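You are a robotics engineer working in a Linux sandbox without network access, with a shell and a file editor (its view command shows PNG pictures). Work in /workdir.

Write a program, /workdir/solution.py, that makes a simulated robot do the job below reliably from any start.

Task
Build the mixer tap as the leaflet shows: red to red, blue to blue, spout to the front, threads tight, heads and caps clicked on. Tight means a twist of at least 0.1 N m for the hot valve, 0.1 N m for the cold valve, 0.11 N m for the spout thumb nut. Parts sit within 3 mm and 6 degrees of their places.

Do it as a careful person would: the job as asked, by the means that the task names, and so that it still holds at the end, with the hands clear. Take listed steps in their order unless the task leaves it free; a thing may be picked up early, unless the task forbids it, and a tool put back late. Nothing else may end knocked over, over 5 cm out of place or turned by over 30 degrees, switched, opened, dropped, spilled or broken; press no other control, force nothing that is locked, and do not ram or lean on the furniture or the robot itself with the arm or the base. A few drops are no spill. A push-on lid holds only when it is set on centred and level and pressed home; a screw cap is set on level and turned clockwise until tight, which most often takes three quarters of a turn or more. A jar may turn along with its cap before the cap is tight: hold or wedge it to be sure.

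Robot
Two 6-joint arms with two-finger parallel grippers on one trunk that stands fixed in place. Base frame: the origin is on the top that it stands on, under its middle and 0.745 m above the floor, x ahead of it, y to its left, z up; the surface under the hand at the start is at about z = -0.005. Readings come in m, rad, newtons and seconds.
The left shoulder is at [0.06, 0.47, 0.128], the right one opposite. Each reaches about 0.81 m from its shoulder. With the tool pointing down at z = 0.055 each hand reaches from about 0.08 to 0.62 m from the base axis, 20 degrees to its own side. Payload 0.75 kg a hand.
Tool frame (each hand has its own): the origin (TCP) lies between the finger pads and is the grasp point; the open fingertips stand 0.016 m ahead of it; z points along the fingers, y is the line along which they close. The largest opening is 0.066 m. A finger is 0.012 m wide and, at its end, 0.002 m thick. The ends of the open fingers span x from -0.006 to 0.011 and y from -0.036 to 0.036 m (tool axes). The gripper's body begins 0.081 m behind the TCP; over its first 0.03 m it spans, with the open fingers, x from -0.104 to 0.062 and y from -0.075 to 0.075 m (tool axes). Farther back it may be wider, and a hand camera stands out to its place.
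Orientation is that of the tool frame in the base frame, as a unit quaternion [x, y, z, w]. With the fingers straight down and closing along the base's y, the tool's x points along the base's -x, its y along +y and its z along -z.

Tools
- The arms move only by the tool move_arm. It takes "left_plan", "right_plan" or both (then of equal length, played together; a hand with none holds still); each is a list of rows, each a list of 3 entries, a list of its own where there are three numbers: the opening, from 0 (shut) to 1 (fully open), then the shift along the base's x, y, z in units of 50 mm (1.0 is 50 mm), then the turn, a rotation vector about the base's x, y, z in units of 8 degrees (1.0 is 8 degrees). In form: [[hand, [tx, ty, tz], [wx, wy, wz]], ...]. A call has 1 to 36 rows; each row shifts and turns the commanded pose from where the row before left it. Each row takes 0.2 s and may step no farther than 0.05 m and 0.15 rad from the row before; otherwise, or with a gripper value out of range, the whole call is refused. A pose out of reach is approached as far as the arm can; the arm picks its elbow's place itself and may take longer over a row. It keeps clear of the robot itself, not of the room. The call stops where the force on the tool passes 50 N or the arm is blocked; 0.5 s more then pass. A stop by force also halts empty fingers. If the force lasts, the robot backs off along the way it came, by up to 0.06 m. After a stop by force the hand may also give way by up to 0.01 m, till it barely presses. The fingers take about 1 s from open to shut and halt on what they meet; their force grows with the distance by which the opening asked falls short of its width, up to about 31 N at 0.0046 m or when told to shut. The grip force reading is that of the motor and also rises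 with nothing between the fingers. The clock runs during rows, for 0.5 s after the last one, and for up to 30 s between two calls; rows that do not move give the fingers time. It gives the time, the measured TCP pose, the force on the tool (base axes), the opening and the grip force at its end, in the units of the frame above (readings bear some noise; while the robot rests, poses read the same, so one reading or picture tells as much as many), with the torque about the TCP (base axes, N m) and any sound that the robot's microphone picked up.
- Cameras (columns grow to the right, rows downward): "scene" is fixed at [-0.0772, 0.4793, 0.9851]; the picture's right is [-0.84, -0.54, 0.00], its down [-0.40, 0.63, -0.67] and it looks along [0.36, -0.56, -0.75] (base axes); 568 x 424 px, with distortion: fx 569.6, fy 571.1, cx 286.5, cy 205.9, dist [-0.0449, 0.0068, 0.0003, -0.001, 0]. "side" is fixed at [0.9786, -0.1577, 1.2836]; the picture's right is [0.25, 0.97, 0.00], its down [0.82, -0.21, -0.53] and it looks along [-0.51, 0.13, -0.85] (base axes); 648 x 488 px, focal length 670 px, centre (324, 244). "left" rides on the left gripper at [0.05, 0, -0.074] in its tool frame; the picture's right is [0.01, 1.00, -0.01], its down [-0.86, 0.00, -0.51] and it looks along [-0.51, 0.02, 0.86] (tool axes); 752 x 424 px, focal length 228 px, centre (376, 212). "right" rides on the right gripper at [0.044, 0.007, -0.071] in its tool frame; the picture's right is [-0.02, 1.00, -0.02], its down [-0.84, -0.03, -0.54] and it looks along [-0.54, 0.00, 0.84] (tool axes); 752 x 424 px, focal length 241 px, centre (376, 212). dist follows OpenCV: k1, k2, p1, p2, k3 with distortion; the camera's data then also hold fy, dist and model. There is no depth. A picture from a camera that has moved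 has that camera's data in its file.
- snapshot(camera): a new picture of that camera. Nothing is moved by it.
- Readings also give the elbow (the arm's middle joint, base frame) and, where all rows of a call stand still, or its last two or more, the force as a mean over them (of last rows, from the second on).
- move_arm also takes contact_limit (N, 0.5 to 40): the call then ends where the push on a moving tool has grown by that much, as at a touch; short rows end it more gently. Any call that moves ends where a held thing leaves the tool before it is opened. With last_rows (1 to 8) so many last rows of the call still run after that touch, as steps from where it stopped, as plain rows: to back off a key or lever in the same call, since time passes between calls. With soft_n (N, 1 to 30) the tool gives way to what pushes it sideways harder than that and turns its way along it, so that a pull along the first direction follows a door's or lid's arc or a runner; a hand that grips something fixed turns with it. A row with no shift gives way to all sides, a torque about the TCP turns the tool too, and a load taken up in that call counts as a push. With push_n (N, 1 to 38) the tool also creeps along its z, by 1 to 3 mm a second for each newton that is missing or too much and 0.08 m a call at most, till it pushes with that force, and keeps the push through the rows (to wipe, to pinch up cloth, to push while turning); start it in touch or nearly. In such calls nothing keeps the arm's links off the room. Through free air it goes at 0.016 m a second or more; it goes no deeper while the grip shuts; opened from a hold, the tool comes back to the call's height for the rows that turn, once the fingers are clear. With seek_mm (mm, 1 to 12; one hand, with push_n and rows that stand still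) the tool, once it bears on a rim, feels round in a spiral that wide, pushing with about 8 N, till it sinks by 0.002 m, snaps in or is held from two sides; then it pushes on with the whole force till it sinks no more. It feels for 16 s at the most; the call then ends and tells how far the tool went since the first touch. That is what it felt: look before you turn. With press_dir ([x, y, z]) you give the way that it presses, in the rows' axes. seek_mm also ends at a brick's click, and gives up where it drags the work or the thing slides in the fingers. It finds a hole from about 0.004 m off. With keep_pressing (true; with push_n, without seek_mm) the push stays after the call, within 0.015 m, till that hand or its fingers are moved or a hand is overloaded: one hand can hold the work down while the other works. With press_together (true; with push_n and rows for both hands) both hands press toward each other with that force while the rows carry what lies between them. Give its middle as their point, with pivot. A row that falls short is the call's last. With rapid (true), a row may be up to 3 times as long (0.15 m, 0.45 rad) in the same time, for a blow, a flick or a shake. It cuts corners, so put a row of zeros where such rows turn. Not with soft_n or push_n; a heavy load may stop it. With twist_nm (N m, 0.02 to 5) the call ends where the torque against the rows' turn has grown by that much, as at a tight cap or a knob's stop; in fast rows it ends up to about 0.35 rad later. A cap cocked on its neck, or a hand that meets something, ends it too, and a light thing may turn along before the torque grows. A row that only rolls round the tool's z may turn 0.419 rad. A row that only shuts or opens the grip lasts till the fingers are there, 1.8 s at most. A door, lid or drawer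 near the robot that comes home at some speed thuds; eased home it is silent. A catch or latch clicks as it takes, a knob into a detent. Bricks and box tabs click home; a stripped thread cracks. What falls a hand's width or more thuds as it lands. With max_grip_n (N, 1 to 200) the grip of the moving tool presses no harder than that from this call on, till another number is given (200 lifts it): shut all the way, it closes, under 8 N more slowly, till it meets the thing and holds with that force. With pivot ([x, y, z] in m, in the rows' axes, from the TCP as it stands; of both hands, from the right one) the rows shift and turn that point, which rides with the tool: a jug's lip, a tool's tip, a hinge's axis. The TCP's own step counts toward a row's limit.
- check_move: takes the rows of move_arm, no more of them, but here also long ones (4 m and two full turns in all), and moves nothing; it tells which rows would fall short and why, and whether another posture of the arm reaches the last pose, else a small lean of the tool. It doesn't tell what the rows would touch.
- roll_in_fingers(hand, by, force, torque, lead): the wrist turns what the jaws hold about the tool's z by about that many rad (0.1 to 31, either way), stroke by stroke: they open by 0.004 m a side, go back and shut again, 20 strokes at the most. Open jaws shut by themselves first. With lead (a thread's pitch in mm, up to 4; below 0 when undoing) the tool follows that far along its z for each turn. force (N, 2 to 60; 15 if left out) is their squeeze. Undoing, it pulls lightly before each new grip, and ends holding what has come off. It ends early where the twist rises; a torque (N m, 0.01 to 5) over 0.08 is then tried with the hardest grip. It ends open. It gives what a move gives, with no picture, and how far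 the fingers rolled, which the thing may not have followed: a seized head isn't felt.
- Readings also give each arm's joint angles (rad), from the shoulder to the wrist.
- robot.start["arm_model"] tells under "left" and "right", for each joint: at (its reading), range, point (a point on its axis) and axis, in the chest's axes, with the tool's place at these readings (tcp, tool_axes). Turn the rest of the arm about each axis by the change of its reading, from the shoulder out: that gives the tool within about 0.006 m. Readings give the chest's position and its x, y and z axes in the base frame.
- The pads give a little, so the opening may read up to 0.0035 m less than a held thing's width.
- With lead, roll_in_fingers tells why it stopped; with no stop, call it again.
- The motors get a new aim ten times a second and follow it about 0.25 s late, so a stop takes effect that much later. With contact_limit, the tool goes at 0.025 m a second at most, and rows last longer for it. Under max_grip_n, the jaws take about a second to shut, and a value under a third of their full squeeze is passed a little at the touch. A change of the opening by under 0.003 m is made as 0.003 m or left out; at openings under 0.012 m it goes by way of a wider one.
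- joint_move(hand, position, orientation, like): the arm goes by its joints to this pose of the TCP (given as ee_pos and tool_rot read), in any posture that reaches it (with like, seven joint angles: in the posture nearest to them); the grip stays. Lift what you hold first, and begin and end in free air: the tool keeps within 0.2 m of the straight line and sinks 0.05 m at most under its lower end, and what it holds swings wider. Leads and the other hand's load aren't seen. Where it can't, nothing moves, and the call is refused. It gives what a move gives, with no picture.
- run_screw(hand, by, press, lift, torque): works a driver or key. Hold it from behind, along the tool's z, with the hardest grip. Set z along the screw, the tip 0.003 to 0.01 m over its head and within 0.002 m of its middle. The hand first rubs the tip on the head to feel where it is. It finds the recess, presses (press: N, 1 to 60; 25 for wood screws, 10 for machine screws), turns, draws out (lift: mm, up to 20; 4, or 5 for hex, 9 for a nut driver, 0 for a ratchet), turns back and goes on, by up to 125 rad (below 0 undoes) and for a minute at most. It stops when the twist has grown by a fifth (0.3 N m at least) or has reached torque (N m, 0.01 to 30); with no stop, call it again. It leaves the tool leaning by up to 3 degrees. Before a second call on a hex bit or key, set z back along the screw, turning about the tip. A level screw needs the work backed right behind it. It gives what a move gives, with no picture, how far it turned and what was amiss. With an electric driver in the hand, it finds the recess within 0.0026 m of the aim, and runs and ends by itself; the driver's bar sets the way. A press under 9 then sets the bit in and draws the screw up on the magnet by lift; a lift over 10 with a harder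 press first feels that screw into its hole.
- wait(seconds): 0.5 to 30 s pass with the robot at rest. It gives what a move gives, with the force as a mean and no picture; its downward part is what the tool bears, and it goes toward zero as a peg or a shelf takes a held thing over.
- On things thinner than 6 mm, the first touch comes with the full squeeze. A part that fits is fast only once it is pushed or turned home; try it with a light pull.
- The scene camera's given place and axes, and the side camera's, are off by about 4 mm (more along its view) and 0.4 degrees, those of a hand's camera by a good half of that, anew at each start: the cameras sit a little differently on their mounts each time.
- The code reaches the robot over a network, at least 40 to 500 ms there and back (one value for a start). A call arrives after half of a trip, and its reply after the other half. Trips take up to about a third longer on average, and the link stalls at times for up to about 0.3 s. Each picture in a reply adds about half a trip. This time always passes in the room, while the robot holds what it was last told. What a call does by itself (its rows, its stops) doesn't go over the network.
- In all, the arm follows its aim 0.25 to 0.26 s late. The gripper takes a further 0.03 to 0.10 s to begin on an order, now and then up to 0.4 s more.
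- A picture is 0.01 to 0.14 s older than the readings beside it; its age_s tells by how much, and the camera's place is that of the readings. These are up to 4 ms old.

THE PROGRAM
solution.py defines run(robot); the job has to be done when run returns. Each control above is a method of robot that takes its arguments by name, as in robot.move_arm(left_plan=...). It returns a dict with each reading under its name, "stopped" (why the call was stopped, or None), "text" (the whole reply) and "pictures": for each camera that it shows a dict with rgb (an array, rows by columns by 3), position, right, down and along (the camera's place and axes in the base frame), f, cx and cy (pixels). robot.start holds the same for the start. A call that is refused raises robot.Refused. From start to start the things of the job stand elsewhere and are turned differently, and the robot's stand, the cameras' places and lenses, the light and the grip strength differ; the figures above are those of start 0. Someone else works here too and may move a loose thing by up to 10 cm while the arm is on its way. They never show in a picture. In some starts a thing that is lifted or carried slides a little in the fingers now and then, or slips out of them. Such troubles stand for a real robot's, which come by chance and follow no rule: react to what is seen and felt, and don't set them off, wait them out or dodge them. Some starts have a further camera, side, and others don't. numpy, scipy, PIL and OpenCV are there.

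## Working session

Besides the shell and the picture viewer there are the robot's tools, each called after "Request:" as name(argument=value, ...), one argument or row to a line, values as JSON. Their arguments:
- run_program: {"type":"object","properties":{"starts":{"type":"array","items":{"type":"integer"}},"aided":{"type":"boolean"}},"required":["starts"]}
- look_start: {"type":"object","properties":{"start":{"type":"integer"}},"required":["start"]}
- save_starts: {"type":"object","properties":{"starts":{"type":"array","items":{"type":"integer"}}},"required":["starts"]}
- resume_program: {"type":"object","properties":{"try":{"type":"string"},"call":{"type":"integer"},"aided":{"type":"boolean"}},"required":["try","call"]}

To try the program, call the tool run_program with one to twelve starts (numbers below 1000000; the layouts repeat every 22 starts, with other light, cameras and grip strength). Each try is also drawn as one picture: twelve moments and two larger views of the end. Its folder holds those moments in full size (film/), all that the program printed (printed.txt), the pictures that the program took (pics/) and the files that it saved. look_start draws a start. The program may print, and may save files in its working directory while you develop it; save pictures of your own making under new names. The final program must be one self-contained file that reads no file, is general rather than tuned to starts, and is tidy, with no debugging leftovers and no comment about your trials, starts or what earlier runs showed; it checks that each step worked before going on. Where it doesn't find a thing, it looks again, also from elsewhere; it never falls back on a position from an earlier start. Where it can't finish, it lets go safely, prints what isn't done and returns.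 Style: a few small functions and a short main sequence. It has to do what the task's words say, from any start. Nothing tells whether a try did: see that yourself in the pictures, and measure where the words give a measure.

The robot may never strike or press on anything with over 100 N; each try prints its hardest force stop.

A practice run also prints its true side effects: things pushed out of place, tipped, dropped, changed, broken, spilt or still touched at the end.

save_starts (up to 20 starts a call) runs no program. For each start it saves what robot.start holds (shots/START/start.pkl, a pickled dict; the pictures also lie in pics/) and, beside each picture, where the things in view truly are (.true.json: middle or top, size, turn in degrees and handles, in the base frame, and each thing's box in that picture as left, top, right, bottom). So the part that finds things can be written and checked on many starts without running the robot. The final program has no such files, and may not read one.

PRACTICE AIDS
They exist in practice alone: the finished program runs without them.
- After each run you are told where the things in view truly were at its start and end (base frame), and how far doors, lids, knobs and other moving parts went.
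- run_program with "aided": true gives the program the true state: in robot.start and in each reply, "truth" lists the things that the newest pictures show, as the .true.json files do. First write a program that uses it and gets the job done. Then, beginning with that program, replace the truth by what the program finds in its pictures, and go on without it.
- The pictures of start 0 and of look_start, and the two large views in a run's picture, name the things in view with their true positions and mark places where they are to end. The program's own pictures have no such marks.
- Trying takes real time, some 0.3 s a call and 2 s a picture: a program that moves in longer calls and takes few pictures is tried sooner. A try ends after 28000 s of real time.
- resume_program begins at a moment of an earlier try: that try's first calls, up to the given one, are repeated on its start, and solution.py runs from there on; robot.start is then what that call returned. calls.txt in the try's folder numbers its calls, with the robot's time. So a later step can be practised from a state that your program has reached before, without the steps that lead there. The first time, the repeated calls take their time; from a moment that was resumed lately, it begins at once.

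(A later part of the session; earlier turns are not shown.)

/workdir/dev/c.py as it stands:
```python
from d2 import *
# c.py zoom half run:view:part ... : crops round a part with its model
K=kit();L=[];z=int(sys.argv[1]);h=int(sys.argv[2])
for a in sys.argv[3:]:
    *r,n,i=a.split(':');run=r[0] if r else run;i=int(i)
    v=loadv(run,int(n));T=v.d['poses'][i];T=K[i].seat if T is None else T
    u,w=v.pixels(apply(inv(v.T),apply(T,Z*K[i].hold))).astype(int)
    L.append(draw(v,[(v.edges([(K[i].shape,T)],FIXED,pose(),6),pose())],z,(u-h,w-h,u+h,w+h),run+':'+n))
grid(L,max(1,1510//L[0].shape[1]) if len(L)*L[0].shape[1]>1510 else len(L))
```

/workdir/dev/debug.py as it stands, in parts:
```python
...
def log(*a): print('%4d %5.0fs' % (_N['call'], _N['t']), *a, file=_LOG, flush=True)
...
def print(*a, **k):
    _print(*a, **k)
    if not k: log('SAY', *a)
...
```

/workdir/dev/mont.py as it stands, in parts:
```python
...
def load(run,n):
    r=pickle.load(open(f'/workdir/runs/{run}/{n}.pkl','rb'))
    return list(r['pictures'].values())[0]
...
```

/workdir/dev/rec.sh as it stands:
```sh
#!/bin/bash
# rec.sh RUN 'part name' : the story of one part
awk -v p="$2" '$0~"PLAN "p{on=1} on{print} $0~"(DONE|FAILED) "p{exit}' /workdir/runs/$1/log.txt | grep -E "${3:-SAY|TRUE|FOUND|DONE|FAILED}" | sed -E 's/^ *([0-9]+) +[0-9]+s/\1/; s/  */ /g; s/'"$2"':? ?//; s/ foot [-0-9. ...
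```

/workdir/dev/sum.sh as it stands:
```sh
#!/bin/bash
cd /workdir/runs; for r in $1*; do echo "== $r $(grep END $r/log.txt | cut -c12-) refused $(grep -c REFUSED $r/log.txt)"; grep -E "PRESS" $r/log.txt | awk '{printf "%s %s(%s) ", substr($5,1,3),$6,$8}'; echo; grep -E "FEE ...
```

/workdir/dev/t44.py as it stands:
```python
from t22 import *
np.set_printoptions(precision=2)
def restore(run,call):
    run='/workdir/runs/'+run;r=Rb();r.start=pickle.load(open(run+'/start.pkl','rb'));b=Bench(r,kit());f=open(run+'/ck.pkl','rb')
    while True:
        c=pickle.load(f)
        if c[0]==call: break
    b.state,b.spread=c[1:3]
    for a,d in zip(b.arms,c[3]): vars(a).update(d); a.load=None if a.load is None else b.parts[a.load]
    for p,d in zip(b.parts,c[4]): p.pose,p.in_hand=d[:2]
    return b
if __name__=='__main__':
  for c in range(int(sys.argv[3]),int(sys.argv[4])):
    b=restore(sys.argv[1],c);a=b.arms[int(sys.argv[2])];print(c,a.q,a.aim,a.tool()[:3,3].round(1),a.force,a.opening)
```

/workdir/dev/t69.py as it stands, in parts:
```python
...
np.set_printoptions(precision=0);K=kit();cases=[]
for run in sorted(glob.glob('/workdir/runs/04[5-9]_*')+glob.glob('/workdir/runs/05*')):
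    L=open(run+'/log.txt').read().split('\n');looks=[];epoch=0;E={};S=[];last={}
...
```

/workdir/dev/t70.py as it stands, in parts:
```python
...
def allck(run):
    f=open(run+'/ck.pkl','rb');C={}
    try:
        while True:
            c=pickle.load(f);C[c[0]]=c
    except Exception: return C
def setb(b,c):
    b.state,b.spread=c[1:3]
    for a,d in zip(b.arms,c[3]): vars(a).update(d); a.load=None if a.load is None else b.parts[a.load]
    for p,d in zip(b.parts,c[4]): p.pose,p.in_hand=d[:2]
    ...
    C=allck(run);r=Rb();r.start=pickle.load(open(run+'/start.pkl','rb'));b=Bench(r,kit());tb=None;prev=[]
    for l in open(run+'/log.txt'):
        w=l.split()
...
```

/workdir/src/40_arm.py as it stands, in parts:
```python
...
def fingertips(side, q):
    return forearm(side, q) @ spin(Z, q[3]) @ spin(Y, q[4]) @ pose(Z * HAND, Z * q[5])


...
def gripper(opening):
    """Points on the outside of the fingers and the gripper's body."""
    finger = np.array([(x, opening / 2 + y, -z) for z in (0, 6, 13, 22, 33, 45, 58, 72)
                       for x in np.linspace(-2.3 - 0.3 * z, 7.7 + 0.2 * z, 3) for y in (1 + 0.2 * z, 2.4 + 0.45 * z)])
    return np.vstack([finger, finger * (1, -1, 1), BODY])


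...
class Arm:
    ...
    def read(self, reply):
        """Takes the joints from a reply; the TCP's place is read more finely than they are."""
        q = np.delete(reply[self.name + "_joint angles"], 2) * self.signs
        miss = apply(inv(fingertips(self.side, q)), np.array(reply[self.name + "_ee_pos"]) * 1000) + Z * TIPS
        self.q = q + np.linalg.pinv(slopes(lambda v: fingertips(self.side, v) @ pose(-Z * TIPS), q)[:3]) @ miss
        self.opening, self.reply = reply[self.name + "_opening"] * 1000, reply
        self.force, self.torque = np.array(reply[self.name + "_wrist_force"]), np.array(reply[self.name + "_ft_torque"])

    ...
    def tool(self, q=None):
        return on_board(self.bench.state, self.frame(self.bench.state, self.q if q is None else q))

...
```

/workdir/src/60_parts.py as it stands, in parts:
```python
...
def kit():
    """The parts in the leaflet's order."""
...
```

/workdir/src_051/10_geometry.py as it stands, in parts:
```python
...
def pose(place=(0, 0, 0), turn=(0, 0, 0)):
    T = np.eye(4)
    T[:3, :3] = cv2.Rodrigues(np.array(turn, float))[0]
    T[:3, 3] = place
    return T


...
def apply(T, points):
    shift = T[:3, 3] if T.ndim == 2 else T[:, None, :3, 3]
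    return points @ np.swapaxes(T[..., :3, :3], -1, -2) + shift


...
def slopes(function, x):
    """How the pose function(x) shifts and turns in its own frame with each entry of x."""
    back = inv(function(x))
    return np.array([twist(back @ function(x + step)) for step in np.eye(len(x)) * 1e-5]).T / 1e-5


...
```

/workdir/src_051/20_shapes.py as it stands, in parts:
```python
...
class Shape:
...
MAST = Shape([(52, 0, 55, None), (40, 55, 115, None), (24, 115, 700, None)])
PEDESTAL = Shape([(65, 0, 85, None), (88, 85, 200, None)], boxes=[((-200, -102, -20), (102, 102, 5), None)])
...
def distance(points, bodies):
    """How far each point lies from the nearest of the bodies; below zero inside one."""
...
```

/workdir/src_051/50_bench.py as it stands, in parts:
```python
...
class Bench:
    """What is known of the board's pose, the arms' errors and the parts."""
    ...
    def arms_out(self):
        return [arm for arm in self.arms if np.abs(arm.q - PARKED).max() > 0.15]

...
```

```bash
cd /workdir/dev; ./sum.sh 051 8 | cut -c1-200; ./rec.sh 051_start55 'cold valve' . 230 | head -32
```

```text
== 051_start55  END real 2547 s, cpu 231 s refused 1
sea -0.6(23) sea -0.3(26) val 1.0(19) 
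 478   786s    ! move_arm ["right hand out of reach, approached as far as the arm can: row 3 (row 3: the arm would meet the robot's body; short by 0.0
 544   896s   FEEL True 23 [0.8 0.1 8.7]
 560   922s   FEEL True 14 [ 0.2 -1.8  5.9]
 567   934s   FEEL True 5 [ 1.  -0.5  3.2]
 574   944s SAY cold valve: it is not where it should be
 618  1011s SAY cold valve: it is nowhere to be seen
 676  1115s FOUND cold valve [1.9 -93.8 87.5 lean 18.2 to -117]
 732  1211s   FEEL True 29 [-2.7 -3.7  3.8]
10:87 1:57 se 3.5 se 3.8 va 3.6 va 5.4 va 0.7 va 1.4 
== 051_start56  END real 4020 s, cpu 319 s refused 6
sea 0.8(23) sea 0.4(24) val 2.1(18) val 1.4(19) hea 8.4(45) hea 1.8(27) hea 0.1(24) cap 0.8(27) cap -0.5(30) nut -0.8(19) 
 468   691s    ! move_arm ["right hand out of reach, approached as far as the arm can: row 2 (row 2: the arm would meet the robot's body; short by 0.0
 470   694s SAY cold valve: something is in the hand's way
 484   716s    ! move_arm ["right hand out of reach, approached as far as the arm can: row 2 (row 2: the arm would meet the robot's body; short by 0.0
 486   718s SAY cold valve: something is in the hand's way
 499   737s    ! move_arm ["right hand out of reach, approached as far as the arm can: row 2 (row 2: the arm would meet the robot's body; short by 0.0
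 501   739s SAY cold valve: something is in the hand's way
 561   827s FOUND cold valve [-223.1 -253.3 9.3 lean 105.0 to -38]
 566   841s    ! move_arm ["right hand out of reach, approached as far as the arm can: row 3 (row 3: the arm would meet the robot's body; short by 0.0
1:124 1:42 2:74 1:94 15:35 1:79 se 3.5 se 3.5 va 4.5 va 6.8 va 7.4 va 9.0 va 9.0 sh 1.8 sh 1.1 he 2.1 he 1.8 he 8.2 he 1.1 ca 2.8 ca 1.2 be 0.8 sp 2.3 nu 1.3 nu 2.6 
== 051_start58  END real 3269 s, cpu 192 s refused 1
sea -0.2(24) sea 0.0(22) val 1.8(18) val 0.5(19) hea 0.6(23) hea -0.8(19) cap 0.2(15) cap -0.9(22) nut -0.8(19) 
 520   694s   FEEL True 12 [-0.9  0.3  3.6]
 768  1020s SAY cold shroud: it is not where it should be
 821  1088s FOUND cold shroud [33.2 -263.1 -0.5 lean 0.0 to -167]
3:86 1:69 2:79 4:73 9:50 1:88 se 3.2 se 3.3 va 4.3 va 5.1 sh 1.1 sh 0.9 sh 1.2 he 1.7 he 0.7 ca 1.5 ca 1.4 be 0.8 sp 2.6 nu 1.0 
== 051_start60  END real 3185 s, cpu 164 s refused 1
sea -0.4(22) sea -0.3(23) val 0.8(19) val 0.8(18) hea 0.2(24) hea 1.1(22) cap -0.3(30) cap -0.0(27) nut -0.2(20) 
 444   606s    ! move_arm ["right hand out of reach, approached as far as the arm can: row 2 (row 2: the arm would meet the robot's body; short by 0.0
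 483   658s   FEEL True 5 [-0.4 -0.4  3.5]
 778  1054s   FEEL True 1 [ 1.5  1.  11.2]
14:75 1:76 1:56 1:30 6:88 1:88 se 3.5 se 3.7 va 3.6 va 5.4 sh 1.0 sh 2.5 he 1.9 he 1.1 ca 2.0 ca 1.4 be 1.0 sp 2.1 nu 1.4 
== 051_start68  END real 3312 s, cpu 166 s refused 5
sea 0.2(22) sea 0.2(25) val 1.1(20) val 2.0(20) hea 0.2(15) hea 0.7(10) cap -0.3(17) cap 0.4(17) nut 0.4(19) 
10:89 1:44 10:39 1:100 9:102 1:83 se 3.7 se 3.9 va 3.3 va 5.4 sh 1.3 sh 1.6 he 2.2 he 2.8 ca 1.7 ca 1.5 be 1.0 sp 2.6 nu 1.8 
== 051_start79  END real 3167 s, cpu 204 s refused 1
sea 0.3(22) sea 0.3(23) val 1.6(20) val 1.2(18) hea 1.3(27) hea 0.1(23) cap 0.3(20) cap 0.0(14) nut 0.1(19) 
1070  1440s FOUND thumb nut [142.1 -258.3 -4.9 lean 32.9 to 1]
11:81 1:95 11:75 1:61 4:82 1:78 se 3.2 se 3.3 va 7.1 va 3.1 sh 0.9 sh 2.1 he 2.0 he 0.8 ca 1.2 ca 1.5 be 0.7 sp 1.1 nu 1.8 nu 1.5 
472 PLAN [-94.8 -311.6 7.6 lean 97.6 to -54] cost 5.4 right hand [-24.6 0.0 -6.8 lean 60.0 to 0] q [-0.2 0. 2.6 0.5 1.2 0.4] to [0.0 -90.0 88.4 lean 0.0 to 0] 1.2s
477 look 61
477 sight [-94.8 -311.6 7.6 lean 97.6 to -54] -> [-94.7 -312.1 7.7 lean 97.1 to -54] q 0.72 
478 ! move_arm ["right hand out of reach, approached as far as the arm can: row 3 (row 3: the arm would meet the robot's body; short by 0.005 m and 0.0 rad)"]
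479 look 62
479 sight [-94.7 -312.1 7.7 lean 97.1 to -54] -> [-94.7 -312.0 7.7 lean 97.2 to -54] q 0.78 
487 creep 1.3 -1.6 10.1 | 0.9 -1.1 7.9 | 0.4 -0.9 4.8 | -0.3 -0.1 2.3 | -0.5 0.3 2.0 | -0.5 0.3 2.0 | -0.5 0.3 2.0 | -0.5 0.3 2.0
489 grip 0.0 {'max_grip_n': 200} -> 26.0 32.5 tool [ -83.1 -329. 9. ] scale 1.029
491 look 63
491 inspect [-15.6 0.3 -13.4 lean 60.0 to -1] -> [-16.9 -0.1 -15.2 lean 56.6 to 0] q 0.76 0.78 open 26.0 at [-96.5 -309.4 60.4 lean 94.0 to -52]
493 REFUSED joint_move it found no way there; nothing moved
496 look 64
496 inspect [-16.9 -0.1 -15.2 lean 56.6 to 0] -> [-18.3 0.3 -14.8 lean 57.8 to -0] q 0.72 0.71 open 26.0 at [-4.1 -91.6 127.5 lean 1.7 to 56]
502 creep -0.3 0.0 4.8 | -0.8 -0.2 2.9 | -1.2 0.2 0.6 | -2.0 0.0 -2.4 | -2.4 -0.2 -2.6 | -1.6 0.1 -1.7
503 look 65
503 inspect [-18.3 0.3 -14.8 lean 57.8 to -0] -> [-18.3 0.1 -14.7 lean 57.7 to 0] q 0.67 0.74 open 26.0 at [-2.0 -90.1 101.8 lean 1.2 to 56]
519 creep -2.0 -0.1 3.4 | -0.8 0.0 3.9 | 2.2 0.9 4.3 | 1.5 -0.4 3.6 | 1.3 -0.8 2.7 | 2.1 -0.6 1.8 | -1.0 -1.6 -1.2 | 1.0 1.4 1.8 | -1.7 0.0 1.2 | -0.6 0.9 2.3 | -0.3 1.0 1.0 | -0.0 0.6 1.0 | 0.1 0.8 0.9 | 0.7 1.2 0.8 | -0.7 -1.3 -
521 sink 1.4 -1.3 10.7 | 1.8 0.2 10.6 | 2.8 1.6 10.8
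544 FEEL True 23 [0.8 0.1 8.7]
546 sink 0.0 0.0 8.7 | 2.0 1.5 8.8 | 2.3 1.9 8.8
560 FEEL True 14 [ 0.2 -1.8 5.9]
562 sink 0.0 0.0 5.9 | 1.3 0.9 5.9 | 2.0 2.2 5.8
567 FEEL True 5 [ 1. -0.5 3.2]
570 sink 0.0 0.0 3.2 | 0.3 0.4 3.0 | 0.9 1.3 3.0 | 1.2 1.3 2.5
572 grip 42.0 {} -> 42.1 0.1 tool [ 2.5 -93.6 113.7] scale 1.029
574 look 66
574 sight [4.6 -88.3 91.4 lean 6.9 to -117] -> none q 0.34 
574 TRUE [ -2.6 -103.3 118.7] tilt 47 yaw -16
574 SAY it is not where it should be
577 grip 58.1 {} -> 58.2 0.0 tool [ -12.2 -115. 139.6] scale 1.029
584 look 67
588 look 68
```

```bash
cd /workdir/dev && cat > t81.py <<'E'
from t70 import *
run='/workdir/runs/'+sys.argv[1];C=allck(run);r=Rb();r.start=pickle.load(open(run+'/start.pkl','rb'));b=Bench(r,kit())
for c in range(int(sys.argv[3]),int(sys.argv[4]),int((sys.argv[5:]or[1])[0])):
    setb(b,C[c]);a=b.arms[int(sys.argv[2])];T=a.tool();A=a.tool(a.aim+a.sag)
    print(c,a.q.round(2),((a.q-a.aim)*1000).round().astype(int),T[:3,3].round(1),(A-T)[:3,3].round(1),a.force.round().astype(int),'%.1f'%a.opening)
E
python t81.py 051_start55 1 492 526 | sed -E 's/ +/ /g'; python t81.py 051_start55 1 528 572 4 | sed -E 's/ +/ /g'; python c.py 3 80 051_start55:64:3 65:3 66:3
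```

```text
492 [-0.18 -0.39 2.29 0.45 1.77 0.64] [-12 4 -25 -6 44 17] [ -81.7 -325.9 150.1] [-0.2 1.4 -9.3] [-1 -1 -6] 26.0
493 [ 0.23 -0.36 2.35 -0.7 0.6 1.05] [-7 4 3 5 7 0] [ 130.3 -390. 143.9] [ 1. -0.4 -1.1] [2 0 4] 26.0
494 [ 0.64 -0.34 2.42 -1.86 -0.57 1.47] [-7 3 8 0 3 -7] [ -2.8 -94.1 155.8] [ 2. 0.7 -0.9] [ 0 -1 0] 26.0
495 [ 0.65 -0.33 2.42 -1.87 -0.58 1.47] [ -5 3 15 0 -2 -11] [ -4.1 -93. 152.4] [2.9 1.2 0.3] [ 0 -2 -1] 26.0
496 [ 0.65 -0.33 2.42 -1.87 -0.57 1.47] [-4 4 15 -2 -1 -9] [ -4.2 -93.7 151. ] [3. 1.1 0.3] [ 0 -2 -1] 26.0
497 [ 0.65 -0.28 2.47 -1.68 -0.54 1.26] [-4 11 0 -4 3 -1] [ -0.7 -92.5 131.6] [-1.2 -1. -4.4] [2 0 3] 26.0
498 [ 0.65 -0.27 2.47 -1.66 -0.54 1.24] [ 1 5 0 -11 5 7] [ -1.2 -92.8 129.7] [-0.4 -1.8 -5.5] [0 1 3] 26.0
499 [ 0.65 -0.27 2.48 -1.65 -0.54 1.22] [ 2 3 0 -16 3 12] [ -1.6 -92.4 127.4] [-0.6 -1.8 -5.4] [0 0 3] 26.0
500 [ 0.65 -0.26 2.48 -1.66 -0.54 1.23] [ 5 5 16 -7 5 0] [ -2.4 -92.6 124.4] [ 2.4 0.3 -0.7] [-5 -3 -2] 26.0
501 [ 0.65 -0.26 2.47 -1.67 -0.54 1.24] [ 8 4 20 -7 6 -1] [ -2.8 -92.8 124.1] [ 2.4 0.3 -0.7] [-5 -3 -3] 26.0
502 [ 0.65 -0.26 2.47 -1.68 -0.54 1.26] [10 4 21 -8 8 4] [ -2. -92.5 125.1] [ 2.5 0.3 -0.7] [-5 -2 -3] 26.0
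503 [ 0.65 -0.26 2.47 -1.68 -0.54 1.26] [ 11 4 21 -10 9 5] [ -2.3 -92.3 125.2] [ 2.7 0.2 -0.7] [-5 -2 -3] 26.0
504 [ 0.64 -0.26 2.46 -1.68 -0.55 1.26] [10 2 21 -9 7 7] [ -1.1 -92.2 125.7] [ 2.6 0.4 -0.5] [-7 -2 -2] 26.0
505 [ 0.64 -0.25 2.46 -1.65 -0.55 1.21] [ 8 2 2 -18 5 15] [ 1.9 -91.3 126. ] [-0.5 -1.9 -5.4] [0 2 3] 26.0
506 [ 0.64 -0.25 2.47 -1.66 -0.55 1.23] [ -1 15 2 -12 1 4] [ 1.2 -92.6 125.4] [-2.7 -0.6 0.2] [ 6 4 -3] 26.0
507 [ 0.64 -0.25 2.48 -1.62 -0.54 1.19] [ -5 0 2 -18 0 12] [ 1. -93. 124.4] [-2.4 -0.3 -4.4] [1 0 2] 26.0
508 [ 0.64 -0.25 2.48 -1.61 -0.54 1.19] [ -8 1 -1 -21 0 16] [ 1.8 -92.7 123.6] [-2.4 -0.3 -5.6] [1 0 3] 26.0
509 [ 0.65 -0.25 2.48 -1.66 -0.54 1.24] [ -8 15 17 -14 -1 5] [ -1.3 -93.8 120.6] [0.6 1.8 4.5] [ 0 -1 -6] 26.0
510 [ 0.65 -0.25 2.48 -1.61 -0.53 1.18] [ -5 3 0 -15 2 11] [ 0.7 -90.8 123.5] [-2.4 -0.3 -5.7] [2 0 3] 26.0
511 [ 0.65 -0.25 2.47 -1.67 -0.54 1.25] [ 5 11 16 -9 7 5] [ -2. -92.2 123. ] [2.3 0.2 5.7] [-2 -1 -5] 26.0
512 [ 0.65 -0.25 2.48 -1.62 -0.54 1.19] [ 6 -1 2 -19 5 16] [ -0.9 -91.3 124.1] [-0.6 -1.8 -5.3] [0 1 2] 26.0
513 [ 0.65 -0.25 2.48 -1.61 -0.54 1.17] [ 8 -1 2 -15 5 13] [ -0.6 -91.2 122.8] [-0.6 -1.8 -5.3] [-2 0 3] 26.0
514 [ 0.64 -0.24 2.48 -1.6 -0.55 1.17] [ 7 0 0 -15 3 13] [ -0.3 -91.6 122.8] [-0.6 -1.8 -5.3] [0 3 2] 26.0
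515 [ 0.64 -0.24 2.48 -1.6 -0.55 1.16] [ 8 -1 -1 -12 4 13] [ -0.2 -91.4 122.7] [-0.6 -1.8 -5.3] [0 2 5] 26.0
516 [ 0.64 -0.24 2.48 -1.59 -0.55 1.15] [ 9 1 -4 -10 3 10] [ 0.5 -91. 122.6] [-0.6 -1.8 -5.3] [1 3 4] 26.0
517 [ 0.64 -0.25 2.48 -1.64 -0.55 1.21] [ 6 9 12 -6 2 3] [ -1. -93.5 121.6] [2.4 0.2 5.6] [-1 0 -3] 26.0
518 [ 0.64 -0.24 2.48 -1.59 -0.55 1.15] [ -4 0 -3 -14 -1 14] [ 1.7 -92.6 122.2] [-2.4 -0.3 -5.6] [ 1 -1 5] 26.0
519 [ 0.64 -0.25 2.48 -1.63 -0.54 1.21] [-6 8 11 -3 3 1] [ 1. -93.7 122.5] [0.6 1.8 5.4] [ 1 -1 -3] 26.0
520 [ 0.64 -0.24 2.49 -1.55 -0.54 1.12] [ -5 -10 -5 -15 2 18] [ 1.4 -92.3 122.4] [-2.2 -0.6 -5.9] [ 1 -3 8] 26.0
521 [ 0.64 -0.24 2.5 -1.52 -0.54 1.08] [ -6 -13 -10 -9 0 15] [ 2.4 -90.8 122.5] [-3.7 -2. -9.8] [ 0 -6 11] 26.0
522 [ 0.64 -0.24 2.5 -1.48 -0.54 1.05] [ -7 -12 -10 -3 4 13] [ 2.3 -90.9 122.5] [-5. -1.6 -9.5] [ 2 -1 9] 26.0
523 [ 0.64 -0.24 2.51 -1.48 -0.54 1.04] [ -8 -12 -11 0 0 9] [ 2.2 -90.9 122.4] [ -5.3 -1.8 -10.3] [ 0 -3 10] 26.0
524 [ 0.64 -0.24 2.51 -1.46 -0.54 1.03] [-10 -6 -9 14 -2 -10] [ 2.3 -90.9 122.1] [-5.7 -1.8 -8.8] [ 2 -1 8] 26.0
525 [ 0.64 -0.24 2.51 -1.49 -0.54 1.05] [-8 1 -9 -9 0 5] [ 0.6 -92. 121.9] [-4.1 -1.2 -4.3] [5 4 3] 26.0
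528 [ 0.64 -0.24 2.51 -1.48 -0.55 1.05] [ -2 -14 -1 0 -3 3] [ 0.6 -91.7 121.9] [-0.3 -1.9 -7.7] [-6 -5 9] 26.0
532 [ 0.65 -0.24 2.51 -1.48 -0.53 1.04] [ -9 1 -10 -1 2 9] [ 1.2 -90.5 121.8] [-5.5 -1.3 -5.1] [5 1 3] 26.0
536 [ 0.64 -0.24 2.51 -1.48 -0.56 1.05] [ 9 -14 9 4 -2 12] [ -0.6 -91.5 121.6] [ 4.8 -2.6 -4.6] [-6 -5 7] 26.0
540 [ 0.66 -0.24 2.51 -1.46 -0.53 1.04] [ -8 7 -10 4 3 5] [ 0.5 -89.3 121.7] [-5.7 -1.5 -3.4] [7 4 4] 26.0
544 [ 0.63 -0.23 2.51 -1.5 -0.57 1.05] [ 6 -9 6 -11 -9 14] [ 0.4 -92.4 120.5] [ 5.2 -2.5 -3. ] [-10 -9 7] 26.0
548 [ 0.63 -0.22 2.53 -1.37 -0.57 0.92] [ -8 2 -11 -1 -3 5] [ 2.4 -90.5 120.3] [-4.8 -2.1 -5.8] [6 2 3] 26.0
552 [ 0.63 -0.22 2.53 -1.38 -0.57 0.93] [ -1 -12 -6 0 2 12] [ 1.6 -92. 119.5] [-2.4 -2.2 -8.2] [-2 -4 11] 26.0
556 [ 0.63 -0.22 2.53 -1.36 -0.57 0.92] [-13 -6 -6 1 -7 3] [ 2.4 -90.5 119.9] [-4.5 -0.7 -7.3] [ 0 -6 10] 26.0
560 [ 0.63 -0.23 2.54 -1.4 -0.57 0.94] [ 3 -8 1 -14 7 19] [ 0.6 -94.2 117.7] [ 0.7 -1.1 -3. ] [-2 -4 6] 26.0
564 [ 0.63 -0.21 2.56 -1.27 -0.6 0.83] [-7 0 -7 4 0 4] [ 2.1 -92.9 116.8] [-4.4 -1.5 -5.2] [ 2 -1 6] 26.0
568 [ 0.62 -0.21 2.57 -1.25 -0.6 0.8 ] [ -7 -12 -4 4 -3 6] [ 1.8 -94.3 114.8] [-3.7 -1.3 -8.8] [-2 -7 13] 26.0
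```

View /workdir/v/a.png

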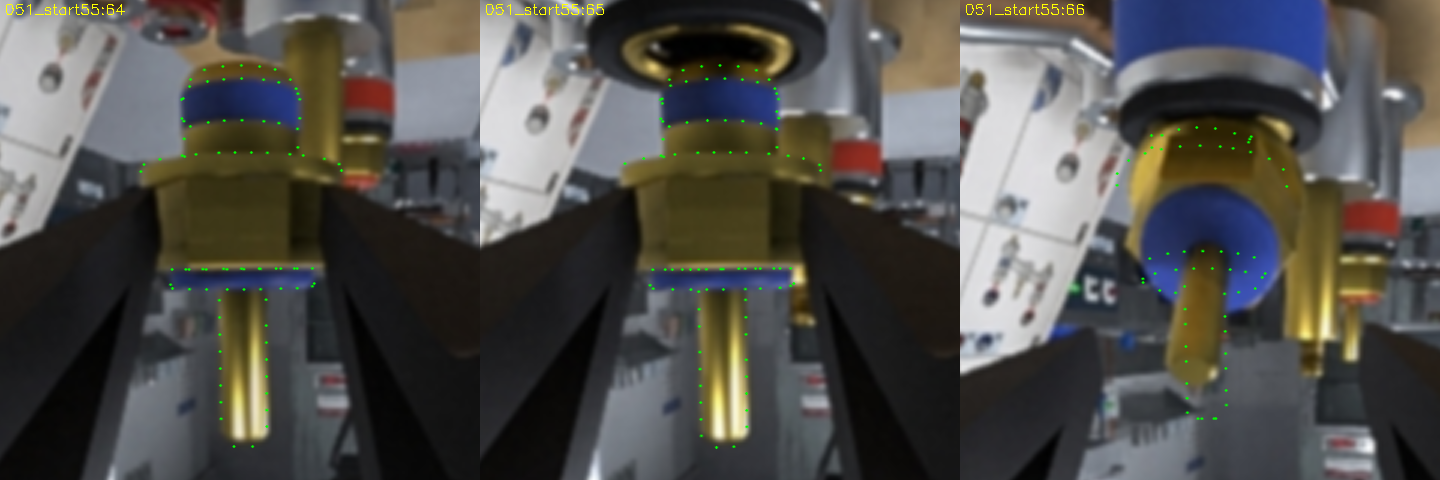

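```bash
cd /workdir/dev && grep -h "out of reach" ../runs/0[345]*/log.txt | sed -E 's/.*\(row [0-9]+: //; s/; short.*//' | sort | uniq -c; cat > t82.py <<'E'
# where the robot holds the arm back, against my model's distances; and the nearest free postures
from t70 import *
np.set_printoptions(precision=2)
def dist(a):
    T=fingertips(a.side,a.q);P=apply(T,gripper(a.opening));o=[]
    for B in([(MAST,pose())],[(Shape(PEDESTAL.solids),pose((60,470*a.side,0)))],[(Shape(boxes=PEDESTAL.boxes),pose((60,470*a.side,0)))]):
        d=distance(P,B);o.append((d.min(),gripper(a.opening)[d.argmin()],P[d.argmin()]))
    return o
for run in sorted(glob.glob('/workdir/runs/04[3-9]*')+glob.glob('/workdir/runs/05*')):
    L=open(run+'/log.txt').read().split('\n');bad=[int(l.split()[0]) for l in L if "robot's body" in l and '!' in l];good=[int(l.split()[0]) for l in L if ' creep ' in l and abs(float(l.split()[-1]))<1.2]
    C=allck(run);r=Rb();r.start=pickle.load(open(run+'/start.pkl','rb'));b=Bench(r,kit());n=0
    for c in bad[:4]+good:
        if c not in C: continue
        setb(b,C[c])
        for a in b.arms_out():
            o=dist(a);k=int(np.argmin([x[0] for x in o]))
            if c in bad or o[k][0]<28 and n<2: n+=c not in bad;print('BAD' if c in bad else 'ok ',run[-11:].replace('start',''),c,a.q,'MPB'[k],'%.0f'%o[k][0],o[k][1].astype(int),'z%.0f'%o[k][2][2])
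E
python t82.py | sed -E 's/ +/ /g' | sort -s -k1,1 | head -50; for r in ../runs/04[3-9]* ../runs/051*; do awk '$3=="PLAN"{p=$5~/\[/?$4:$5} $3=="FEEL"{s=s" "$4 $5} ($3=="grip"||$3=="inspect")&&s{print p s, ($3=="grip"?"go":"retry"); s=""}' $r/log.txt; done | sed 's/True/T/g; s/False/F/g' | sort | tr '\n' ';'
```

```text
      2 joint 5 at its end (1 is at the shoulder)
      1 the arm can't take that pose from this posture
     43 the arm would meet the robot's body
BAD 043_11 1581 [-0.41 -0.49 2.62 -0.05 1.13 -0.41] P -5 [ 62 30 -97] z151
BAD 043_16 476 [ 0.24 -0.01 2.42 0.21 1.36 0.29] B 33 [ -2 -27 0] z33
BAD 044_16 458 [ 0.24 -0.02 2.42 0.21 1.35 0.29] B 32 [ -2 -25 0] z32
BAD /050_1 737 [1.41 0.15 2.2 1.03 0.55 2. ] M -2 [ 7 -17 0] z43
BAD /050_1 739 [1.41 0.15 2.2 1.03 0.55 2. ] M -2 [ 7 -18 0] z43
BAD /050_1 751 [1.41 0.1 2.24 1.04 0.52 2.04] M 5 [ 7 -18 0] z51
BAD /050_1 776 [ 1.75 0.17 2.27 -0.87 0.28 -2.37] M 6 [ 7 -12 0] z1
BAD 050_15 111 [-1.72 0.05 1.94 -0.03 1.13 0.05] M -5 [-104 15 -97] z182
BAD 050_15 112 [-1.72 0.05 1.94 -0.03 1.13 0.05] M -5 [-104 15 -97] z182
BAD 050_15 131 [-1.68 0.16 1.92 -0.03 1.02 0.87] M 3 [-45 75 -97] z151
BAD 051_55 478 [-0.19 -0.08 2.51 0.44 1.28 0.44] P 15 [ 40 -75 -97] z135
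BAD 051_56 468 [ 0.49 -0.19 2.5 0.34 1.26 -2.13] P 22 [-28 75 -97] z158
BAD 051_56 484 [ 0.33 -0.06 2.48 0.43 1.31 0.82] P 25 [ 40 -75 -97] z154
BAD 051_56 499 [ 0.23 0.03 2.47 0.5 1.4 -2.44] P 28 [-45 75 -97] z157
BAD 051_56 566 [ 0.83 -0.27 2.53 0.1 1.13 1.41] P 19 [ 6 -75 -97] z145
BAD 051_60 444 [ 0.2 -0.02 2.42 0.2 1.36 0.3 ] B 35 [ -2 -27 0] z35
ok 043_11 607 [-0.18 0. 2.54 -2.76 -1.13 0.34] P 15 [-45 75 -97] z105
ok 043_12 459 [ 0.41 -0.12 2.59 0.53 1.02 -1.96] P 19 [ 40 75 -97] z95
ok 043_16 483 [0.24 0.07 2.46 0.22 1.23 0.27] B 6 [ 7 -23 0] z10
ok 044_11 539 [-0.17 0. 2.54 -2.77 -1.13 0.34] P 15 [-45 75 -97] z106
ok 044_16 465 [0.25 0.07 2.46 0.22 1.23 0.27] B 6 [ 7 -23 0] z9
ok 045_25 1177 [1.38 0.83 1. 0.12 1.69 0.12] M 25 [ 40 75 -97] z119
ok 045_25 1371 [ 1.4 0.44 1.67 0.09 0.87 -0.42] M 9 [-45 75 -97] z114
ok 047_28 252 [-1.6 0.04 2.31 -0.13 0.56 0.36] M 23 [-104 0 -97] z125
ok 047_28 876 [ 1.4 0.32 1.82 -0.06 1.12 -0.53] M 24 [-104 30 -97] z101
ok 047_37 53 [-1.43 0.32 1.83 -0.03 0.99 -0.78] M 10 [ 40 -75 -97] z116
ok 047_37 186 [ 1.53 0.12 2.12 -0.23 0.8 -0.6 ] M 12 [-104 -15 -97] z118
ok 048_23 50 [-1.51 0.35 1.79 0.03 0.97 -0.48] M -8 [ 6 -75 -97] z107
ok 048_23 76 [ 1.5 0.83 0.92 -0.02 1.55 0.85] M 17 [ 62 0 -85] z109
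ok 048_40 273 [ 1.34 0.52 1.62 0.52 0.84 -1.37] M 8 [-45 75 -97] z108
ok 048_42 818 [-1.43 0.67 1.28 -0.04 1.33 -0.38] M 8 [ 40 -75 -97] z102
ok 048_42 849 [1.43 0.66 1.32 0.01 1.3 0.49] M 12 [ 40 75 -97] z94
ok 048_43 1310 [-1.51 0.71 1.12 0.12 1.53 0.26] M 3 [-11 -75 -97] z118
ok 048_43 1316 [-1.51 0.72 1.13 0.11 1.53 0.26] M -2 [ 6 -75 -97] z113
ok 049_50 53 [-1.41 0.47 1.58 0.02 1.12 0.28] M 15 [-45 -75 -97] z109
ok 049_50 505 [1.43 0.66 1.19 0.03 1.43 1.57] M 26 [ 62 -20 -85] z119
ok 049_51 74 [-1.43 0.23 1.92 0.25 0.84 0.73] M 12 [-104 -30 -97] z113
ok 049_51 1376 [ 1.76 0.14 2.18 -0.19 0.8 -1.84] M 23 [ 40 -75 -97] z100
ok /050_1 53 [1.38 0.39 1.74 0.3 0.92 2.01] M 18 [ 62 -30 -97] z123
ok /050_1 115 [1.52 0.19 2.16 0.49 0.54 2.22] M 14 [ 62 0 -85] z104
ok 050_15 52 [1.45 0.59 1.37 0.01 1.22 0.74] M 11 [ 62 30 -97] z112
ok 050_15 126 [-1.73 0.2 2.05 -0.03 0.86 1.53] M 5 [ 6 75 -97] z103
ok /050_4 369 [-1.39 0.47 1.64 -0.07 1.04 -0.15] M 22 [ 23 -75 -97] z101
ok /050_4 839 [ 1.41 0.59 1.36 -0.33 1.31 -1.2 ] M 25 [-104 30 -135] z119
ok /050_9 134 [-1.4 0.67 1.26 -0.05 1.19 -0.09] M 25 [ 40 -75 -97] z104
ok /050_9 239 [1.39 0.68 1.25 0.04 1.24 0.1 ] M 28 [ 40 75 -97] z102
ok 051_55 74 [-1.42 0.35 1.76 0.26 0.87 0.68] M 24 [-104 -30 -97] z108
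ok 051_56 572 [ 0.81 -0.22 2.6 0.11 1.01 1.4 ] B 8 [ -2 -21 0] z13
ok 051_56 1036 [-1.42 0.77 1.08 0.01 1.58 -0.07] M 18 [ 40 -75 -97] z111
ok 051_60 451 [0.21 0.06 2.47 0.22 1.23 0.27] B 6 [ 7 -23 0] z10
cap F32 retry;cap F32 retry;cap F32 retry;cap F32 retry;cap F32 retry;cap F32 retry;cap F32 retry;cap T1 T1 go;cap T26 go;head F32 retry;head F32 retry;head F40 retry;head T1 T4 go;head T1 go;head T1 go;head T1 go;head T1 go;head T12 T3 go;head T2 go;head T2 go;head T20 go;head T27 go;shroud F40 retry;shroud F40 retry;shroud F40 retry;shroud F40 retry;shroud F40 retry;shroud F40 retry;shroud F40 retry;shroud F40 retry;shroud F40 retry;shroud F40 retry;shroud T27 go;shroud T37 T2 go;spout T1 T5 go;spout T21 T25 T17 T17 T16 T16 go;spout T28 T15 T1 go;spout T29 go;valve F32 retry;valve F40 retry;valve F40 retry;valve F40 retry;valve T10 T9 T11 go;valve T12 go;valve T19 go;valve T2 go;valve T23 T14 T5 go;valve T29 go;valve T3 go;valve T4 go;valve T5 go;
```

```bash
cd /workdir/dev && cat > t83.py <<'E'
# final creeps before insertion against the posture
from t70 import *
np.set_printoptions(precision=2);out=[]
for run in sorted(glob.glob('/workdir/runs/04[3-9]*')+glob.glob('/workdir/runs/05*')):
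    L=[l for l in open(run+'/log.txt').read().split('\n') if l];C=allck(run);r=Rb();r.start=pickle.load(open(run+'/start.pkl','rb'));b=Bench(r,kit())
    for l,m,n in zip(L,L[1:],L[2:]):
        if ' creep ' in l and ' sink ' in m:
            c=int(l.split()[0]);setb(b,C[c]);a=[a for a in b.arms if a.load]
            if not a: continue
            a=a[0];P=np.array([[float(x) for x in s.split()] for s in l.split('creep')[1].split('|')])
            J=slopes(a.tool,a.q);W=J[:3,3:]@inv(J)[3:,:3]
            out.append(dict(run=run[-11:].replace('start',''),c=c,part=a.load.name.split()[-1],q=a.q,n=len(P)-1,e=norm(P[-1,:2]),ev=np.linalg.eigvals(W).real,sv=norm(W,2),feel='FEEL' in n,z=a.tool()[2,3]))
pickle.dump(out,open('creeps.pkl','wb'))
for p in 'seal valve shroud head cap bearing spout nut'.split():
    S=[d for d in out if d['part']==p and d['z']>70];n=np.array([d['n'] for d in S]);print(p,len(S),'steps med',np.median(n),'>=12:',(n>=12).sum(),'16:',(n>=16).sum(),'feel',sum(d['feel'] for d in S),'ev min',np.percentile([d['ev'].min() for d in S],[0,10,50]),'max',np.percentile([d['ev'].max() for d in S],[50,100]))
S=sorted([d for d in out if d['part']=='valve' and d['z']>70],key=lambda d:d['ev'].min())
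print(' '.join('%.2f/%.2f:%d%s'%(d['ev'].min(),abs(d['q'][4]),d['n'],'F'*d['feel']) for d in S))
E
python t83.py
```

```text
seal 53 steps med 5.0 >=12: 3 16: 1 feel 0 ev min [-1.02 -0.81 -0.38] max [0.01 0.09]
valve 92 steps med 3.0 >=12: 5 16: 1 feel 13 ev min [-1.28 -0.7  -0.04] max [0.06 0.29]
shroud 86 steps med 3.0 >=12: 2 16: 0 feel 12 ev min [-1.82 -0.93 -0.48] max [0.01 0.23]
head 106 steps med 3.0 >=12: 4 16: 4 feel 13 ev min [-2.3  -1.31 -0.75] max [0.   0.19]
cap 80 steps med 3.0 >=12: 4 16: 2 feel 9 ev min [-1.55 -0.86 -0.43] max [0.   0.14]
bearing 37 steps med 3.0 >=12: 1 16: 0 feel 0 ev min [-1.17 -0.97 -0.63] max [0.   0.03]
spout 47 steps med 4.0 >=12: 10 16: 7 feel 4 ev min [-1.87 -1.26 -0.78] max [0.  0.1]
nut 32 steps med 2.0 >=12: 1 16: 0 feel 0 ev min [-1.12 -0.88 -0.66] max [0.   0.08]
-1.28/1.35:3 -0.98/1.60:7 -0.97/0.74:4 -0.95/0.49:10F -0.95/0.79:6 -0.95/0.61:11 -0.92/0.49:12F -0.81/0.70:13F -0.71/0.66:9 -0.71/1.35:4 -0.64/0.62:5 -0.63/0.54:16F -0.58/1.09:2 -0.47/1.19:6 -0.45/1.21:7 -0.43/0.66:9 -0.39/1.34:2 -0.33/1.19:6 -0.31/1.56:12 -0.30/1.16:3 -0.30/1.39:2 -0.29/1.50:3 -0.26/1.43:2 -0.23/1.22:2 -0.18/1.33:7 -0.18/1.36:3 -0.17/1.71:2F -0.16/1.43:11F -0.16/1.42:7F -0.15/1.47:10F -0.14/1.38:2 -0.14/1.42:3 -0.13/1.44:3 -0.13/2.01:7 -0.11/1.48:3 -0.11/1.60:2 -0.11/1.64:2 -0.08/1.95:3 -0.07/1.54:3 -0.06/1.45:2 -0.05/1.52:5 -0.05/1.69:2 -0.05/1.56:4 -0.05/1.53:3 -0.04/1.54:2 -0.04/1.52:2 -0.04/1.54:2 -0.04/1.53:3 -0.04/1.53:3 -0.03/1.65:9 -0.02/1.62:2 -0.02/1.69:3 -0.01/1.69:3 -0.01/1.58:14F -0.00/1.99:2 -0.00/1.69:6F -0.00/1.99:2 -0.00/1.77:7F -0.00/1.73:5 -0.00/1.68:6 -0.00/1.71:2 -0.00/1.61:2 -0.00/1.91:3 -0.00/1.77:4 -0.00/2.04:2 -0.00/2.03:2 -0.00/1.87:4 -0.00/1.85:2 -0.00/1.61:4 -0.00/1.71:3 -0.00/1.62:2 -0.00/1.70:3F 0.00/2.01:9F 0.00/2.02:2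 0.00/1.65:4 0.00/1.69:3 0.00/1.64:2 0.00/1.64:4 0.00/1.70:4 0.00/1.77:4 0.00/1.78:3 0.00/1.70:7 0.00/1.89:3 0.00/2.08:3 0.00/2.07:4 0.00/1.72:3 0.00/1.99:2 0.00/2.02:2 0.00/1.95:3 0.00/2.01:5 0.00/1.76:4 0.00/2.01:2
```

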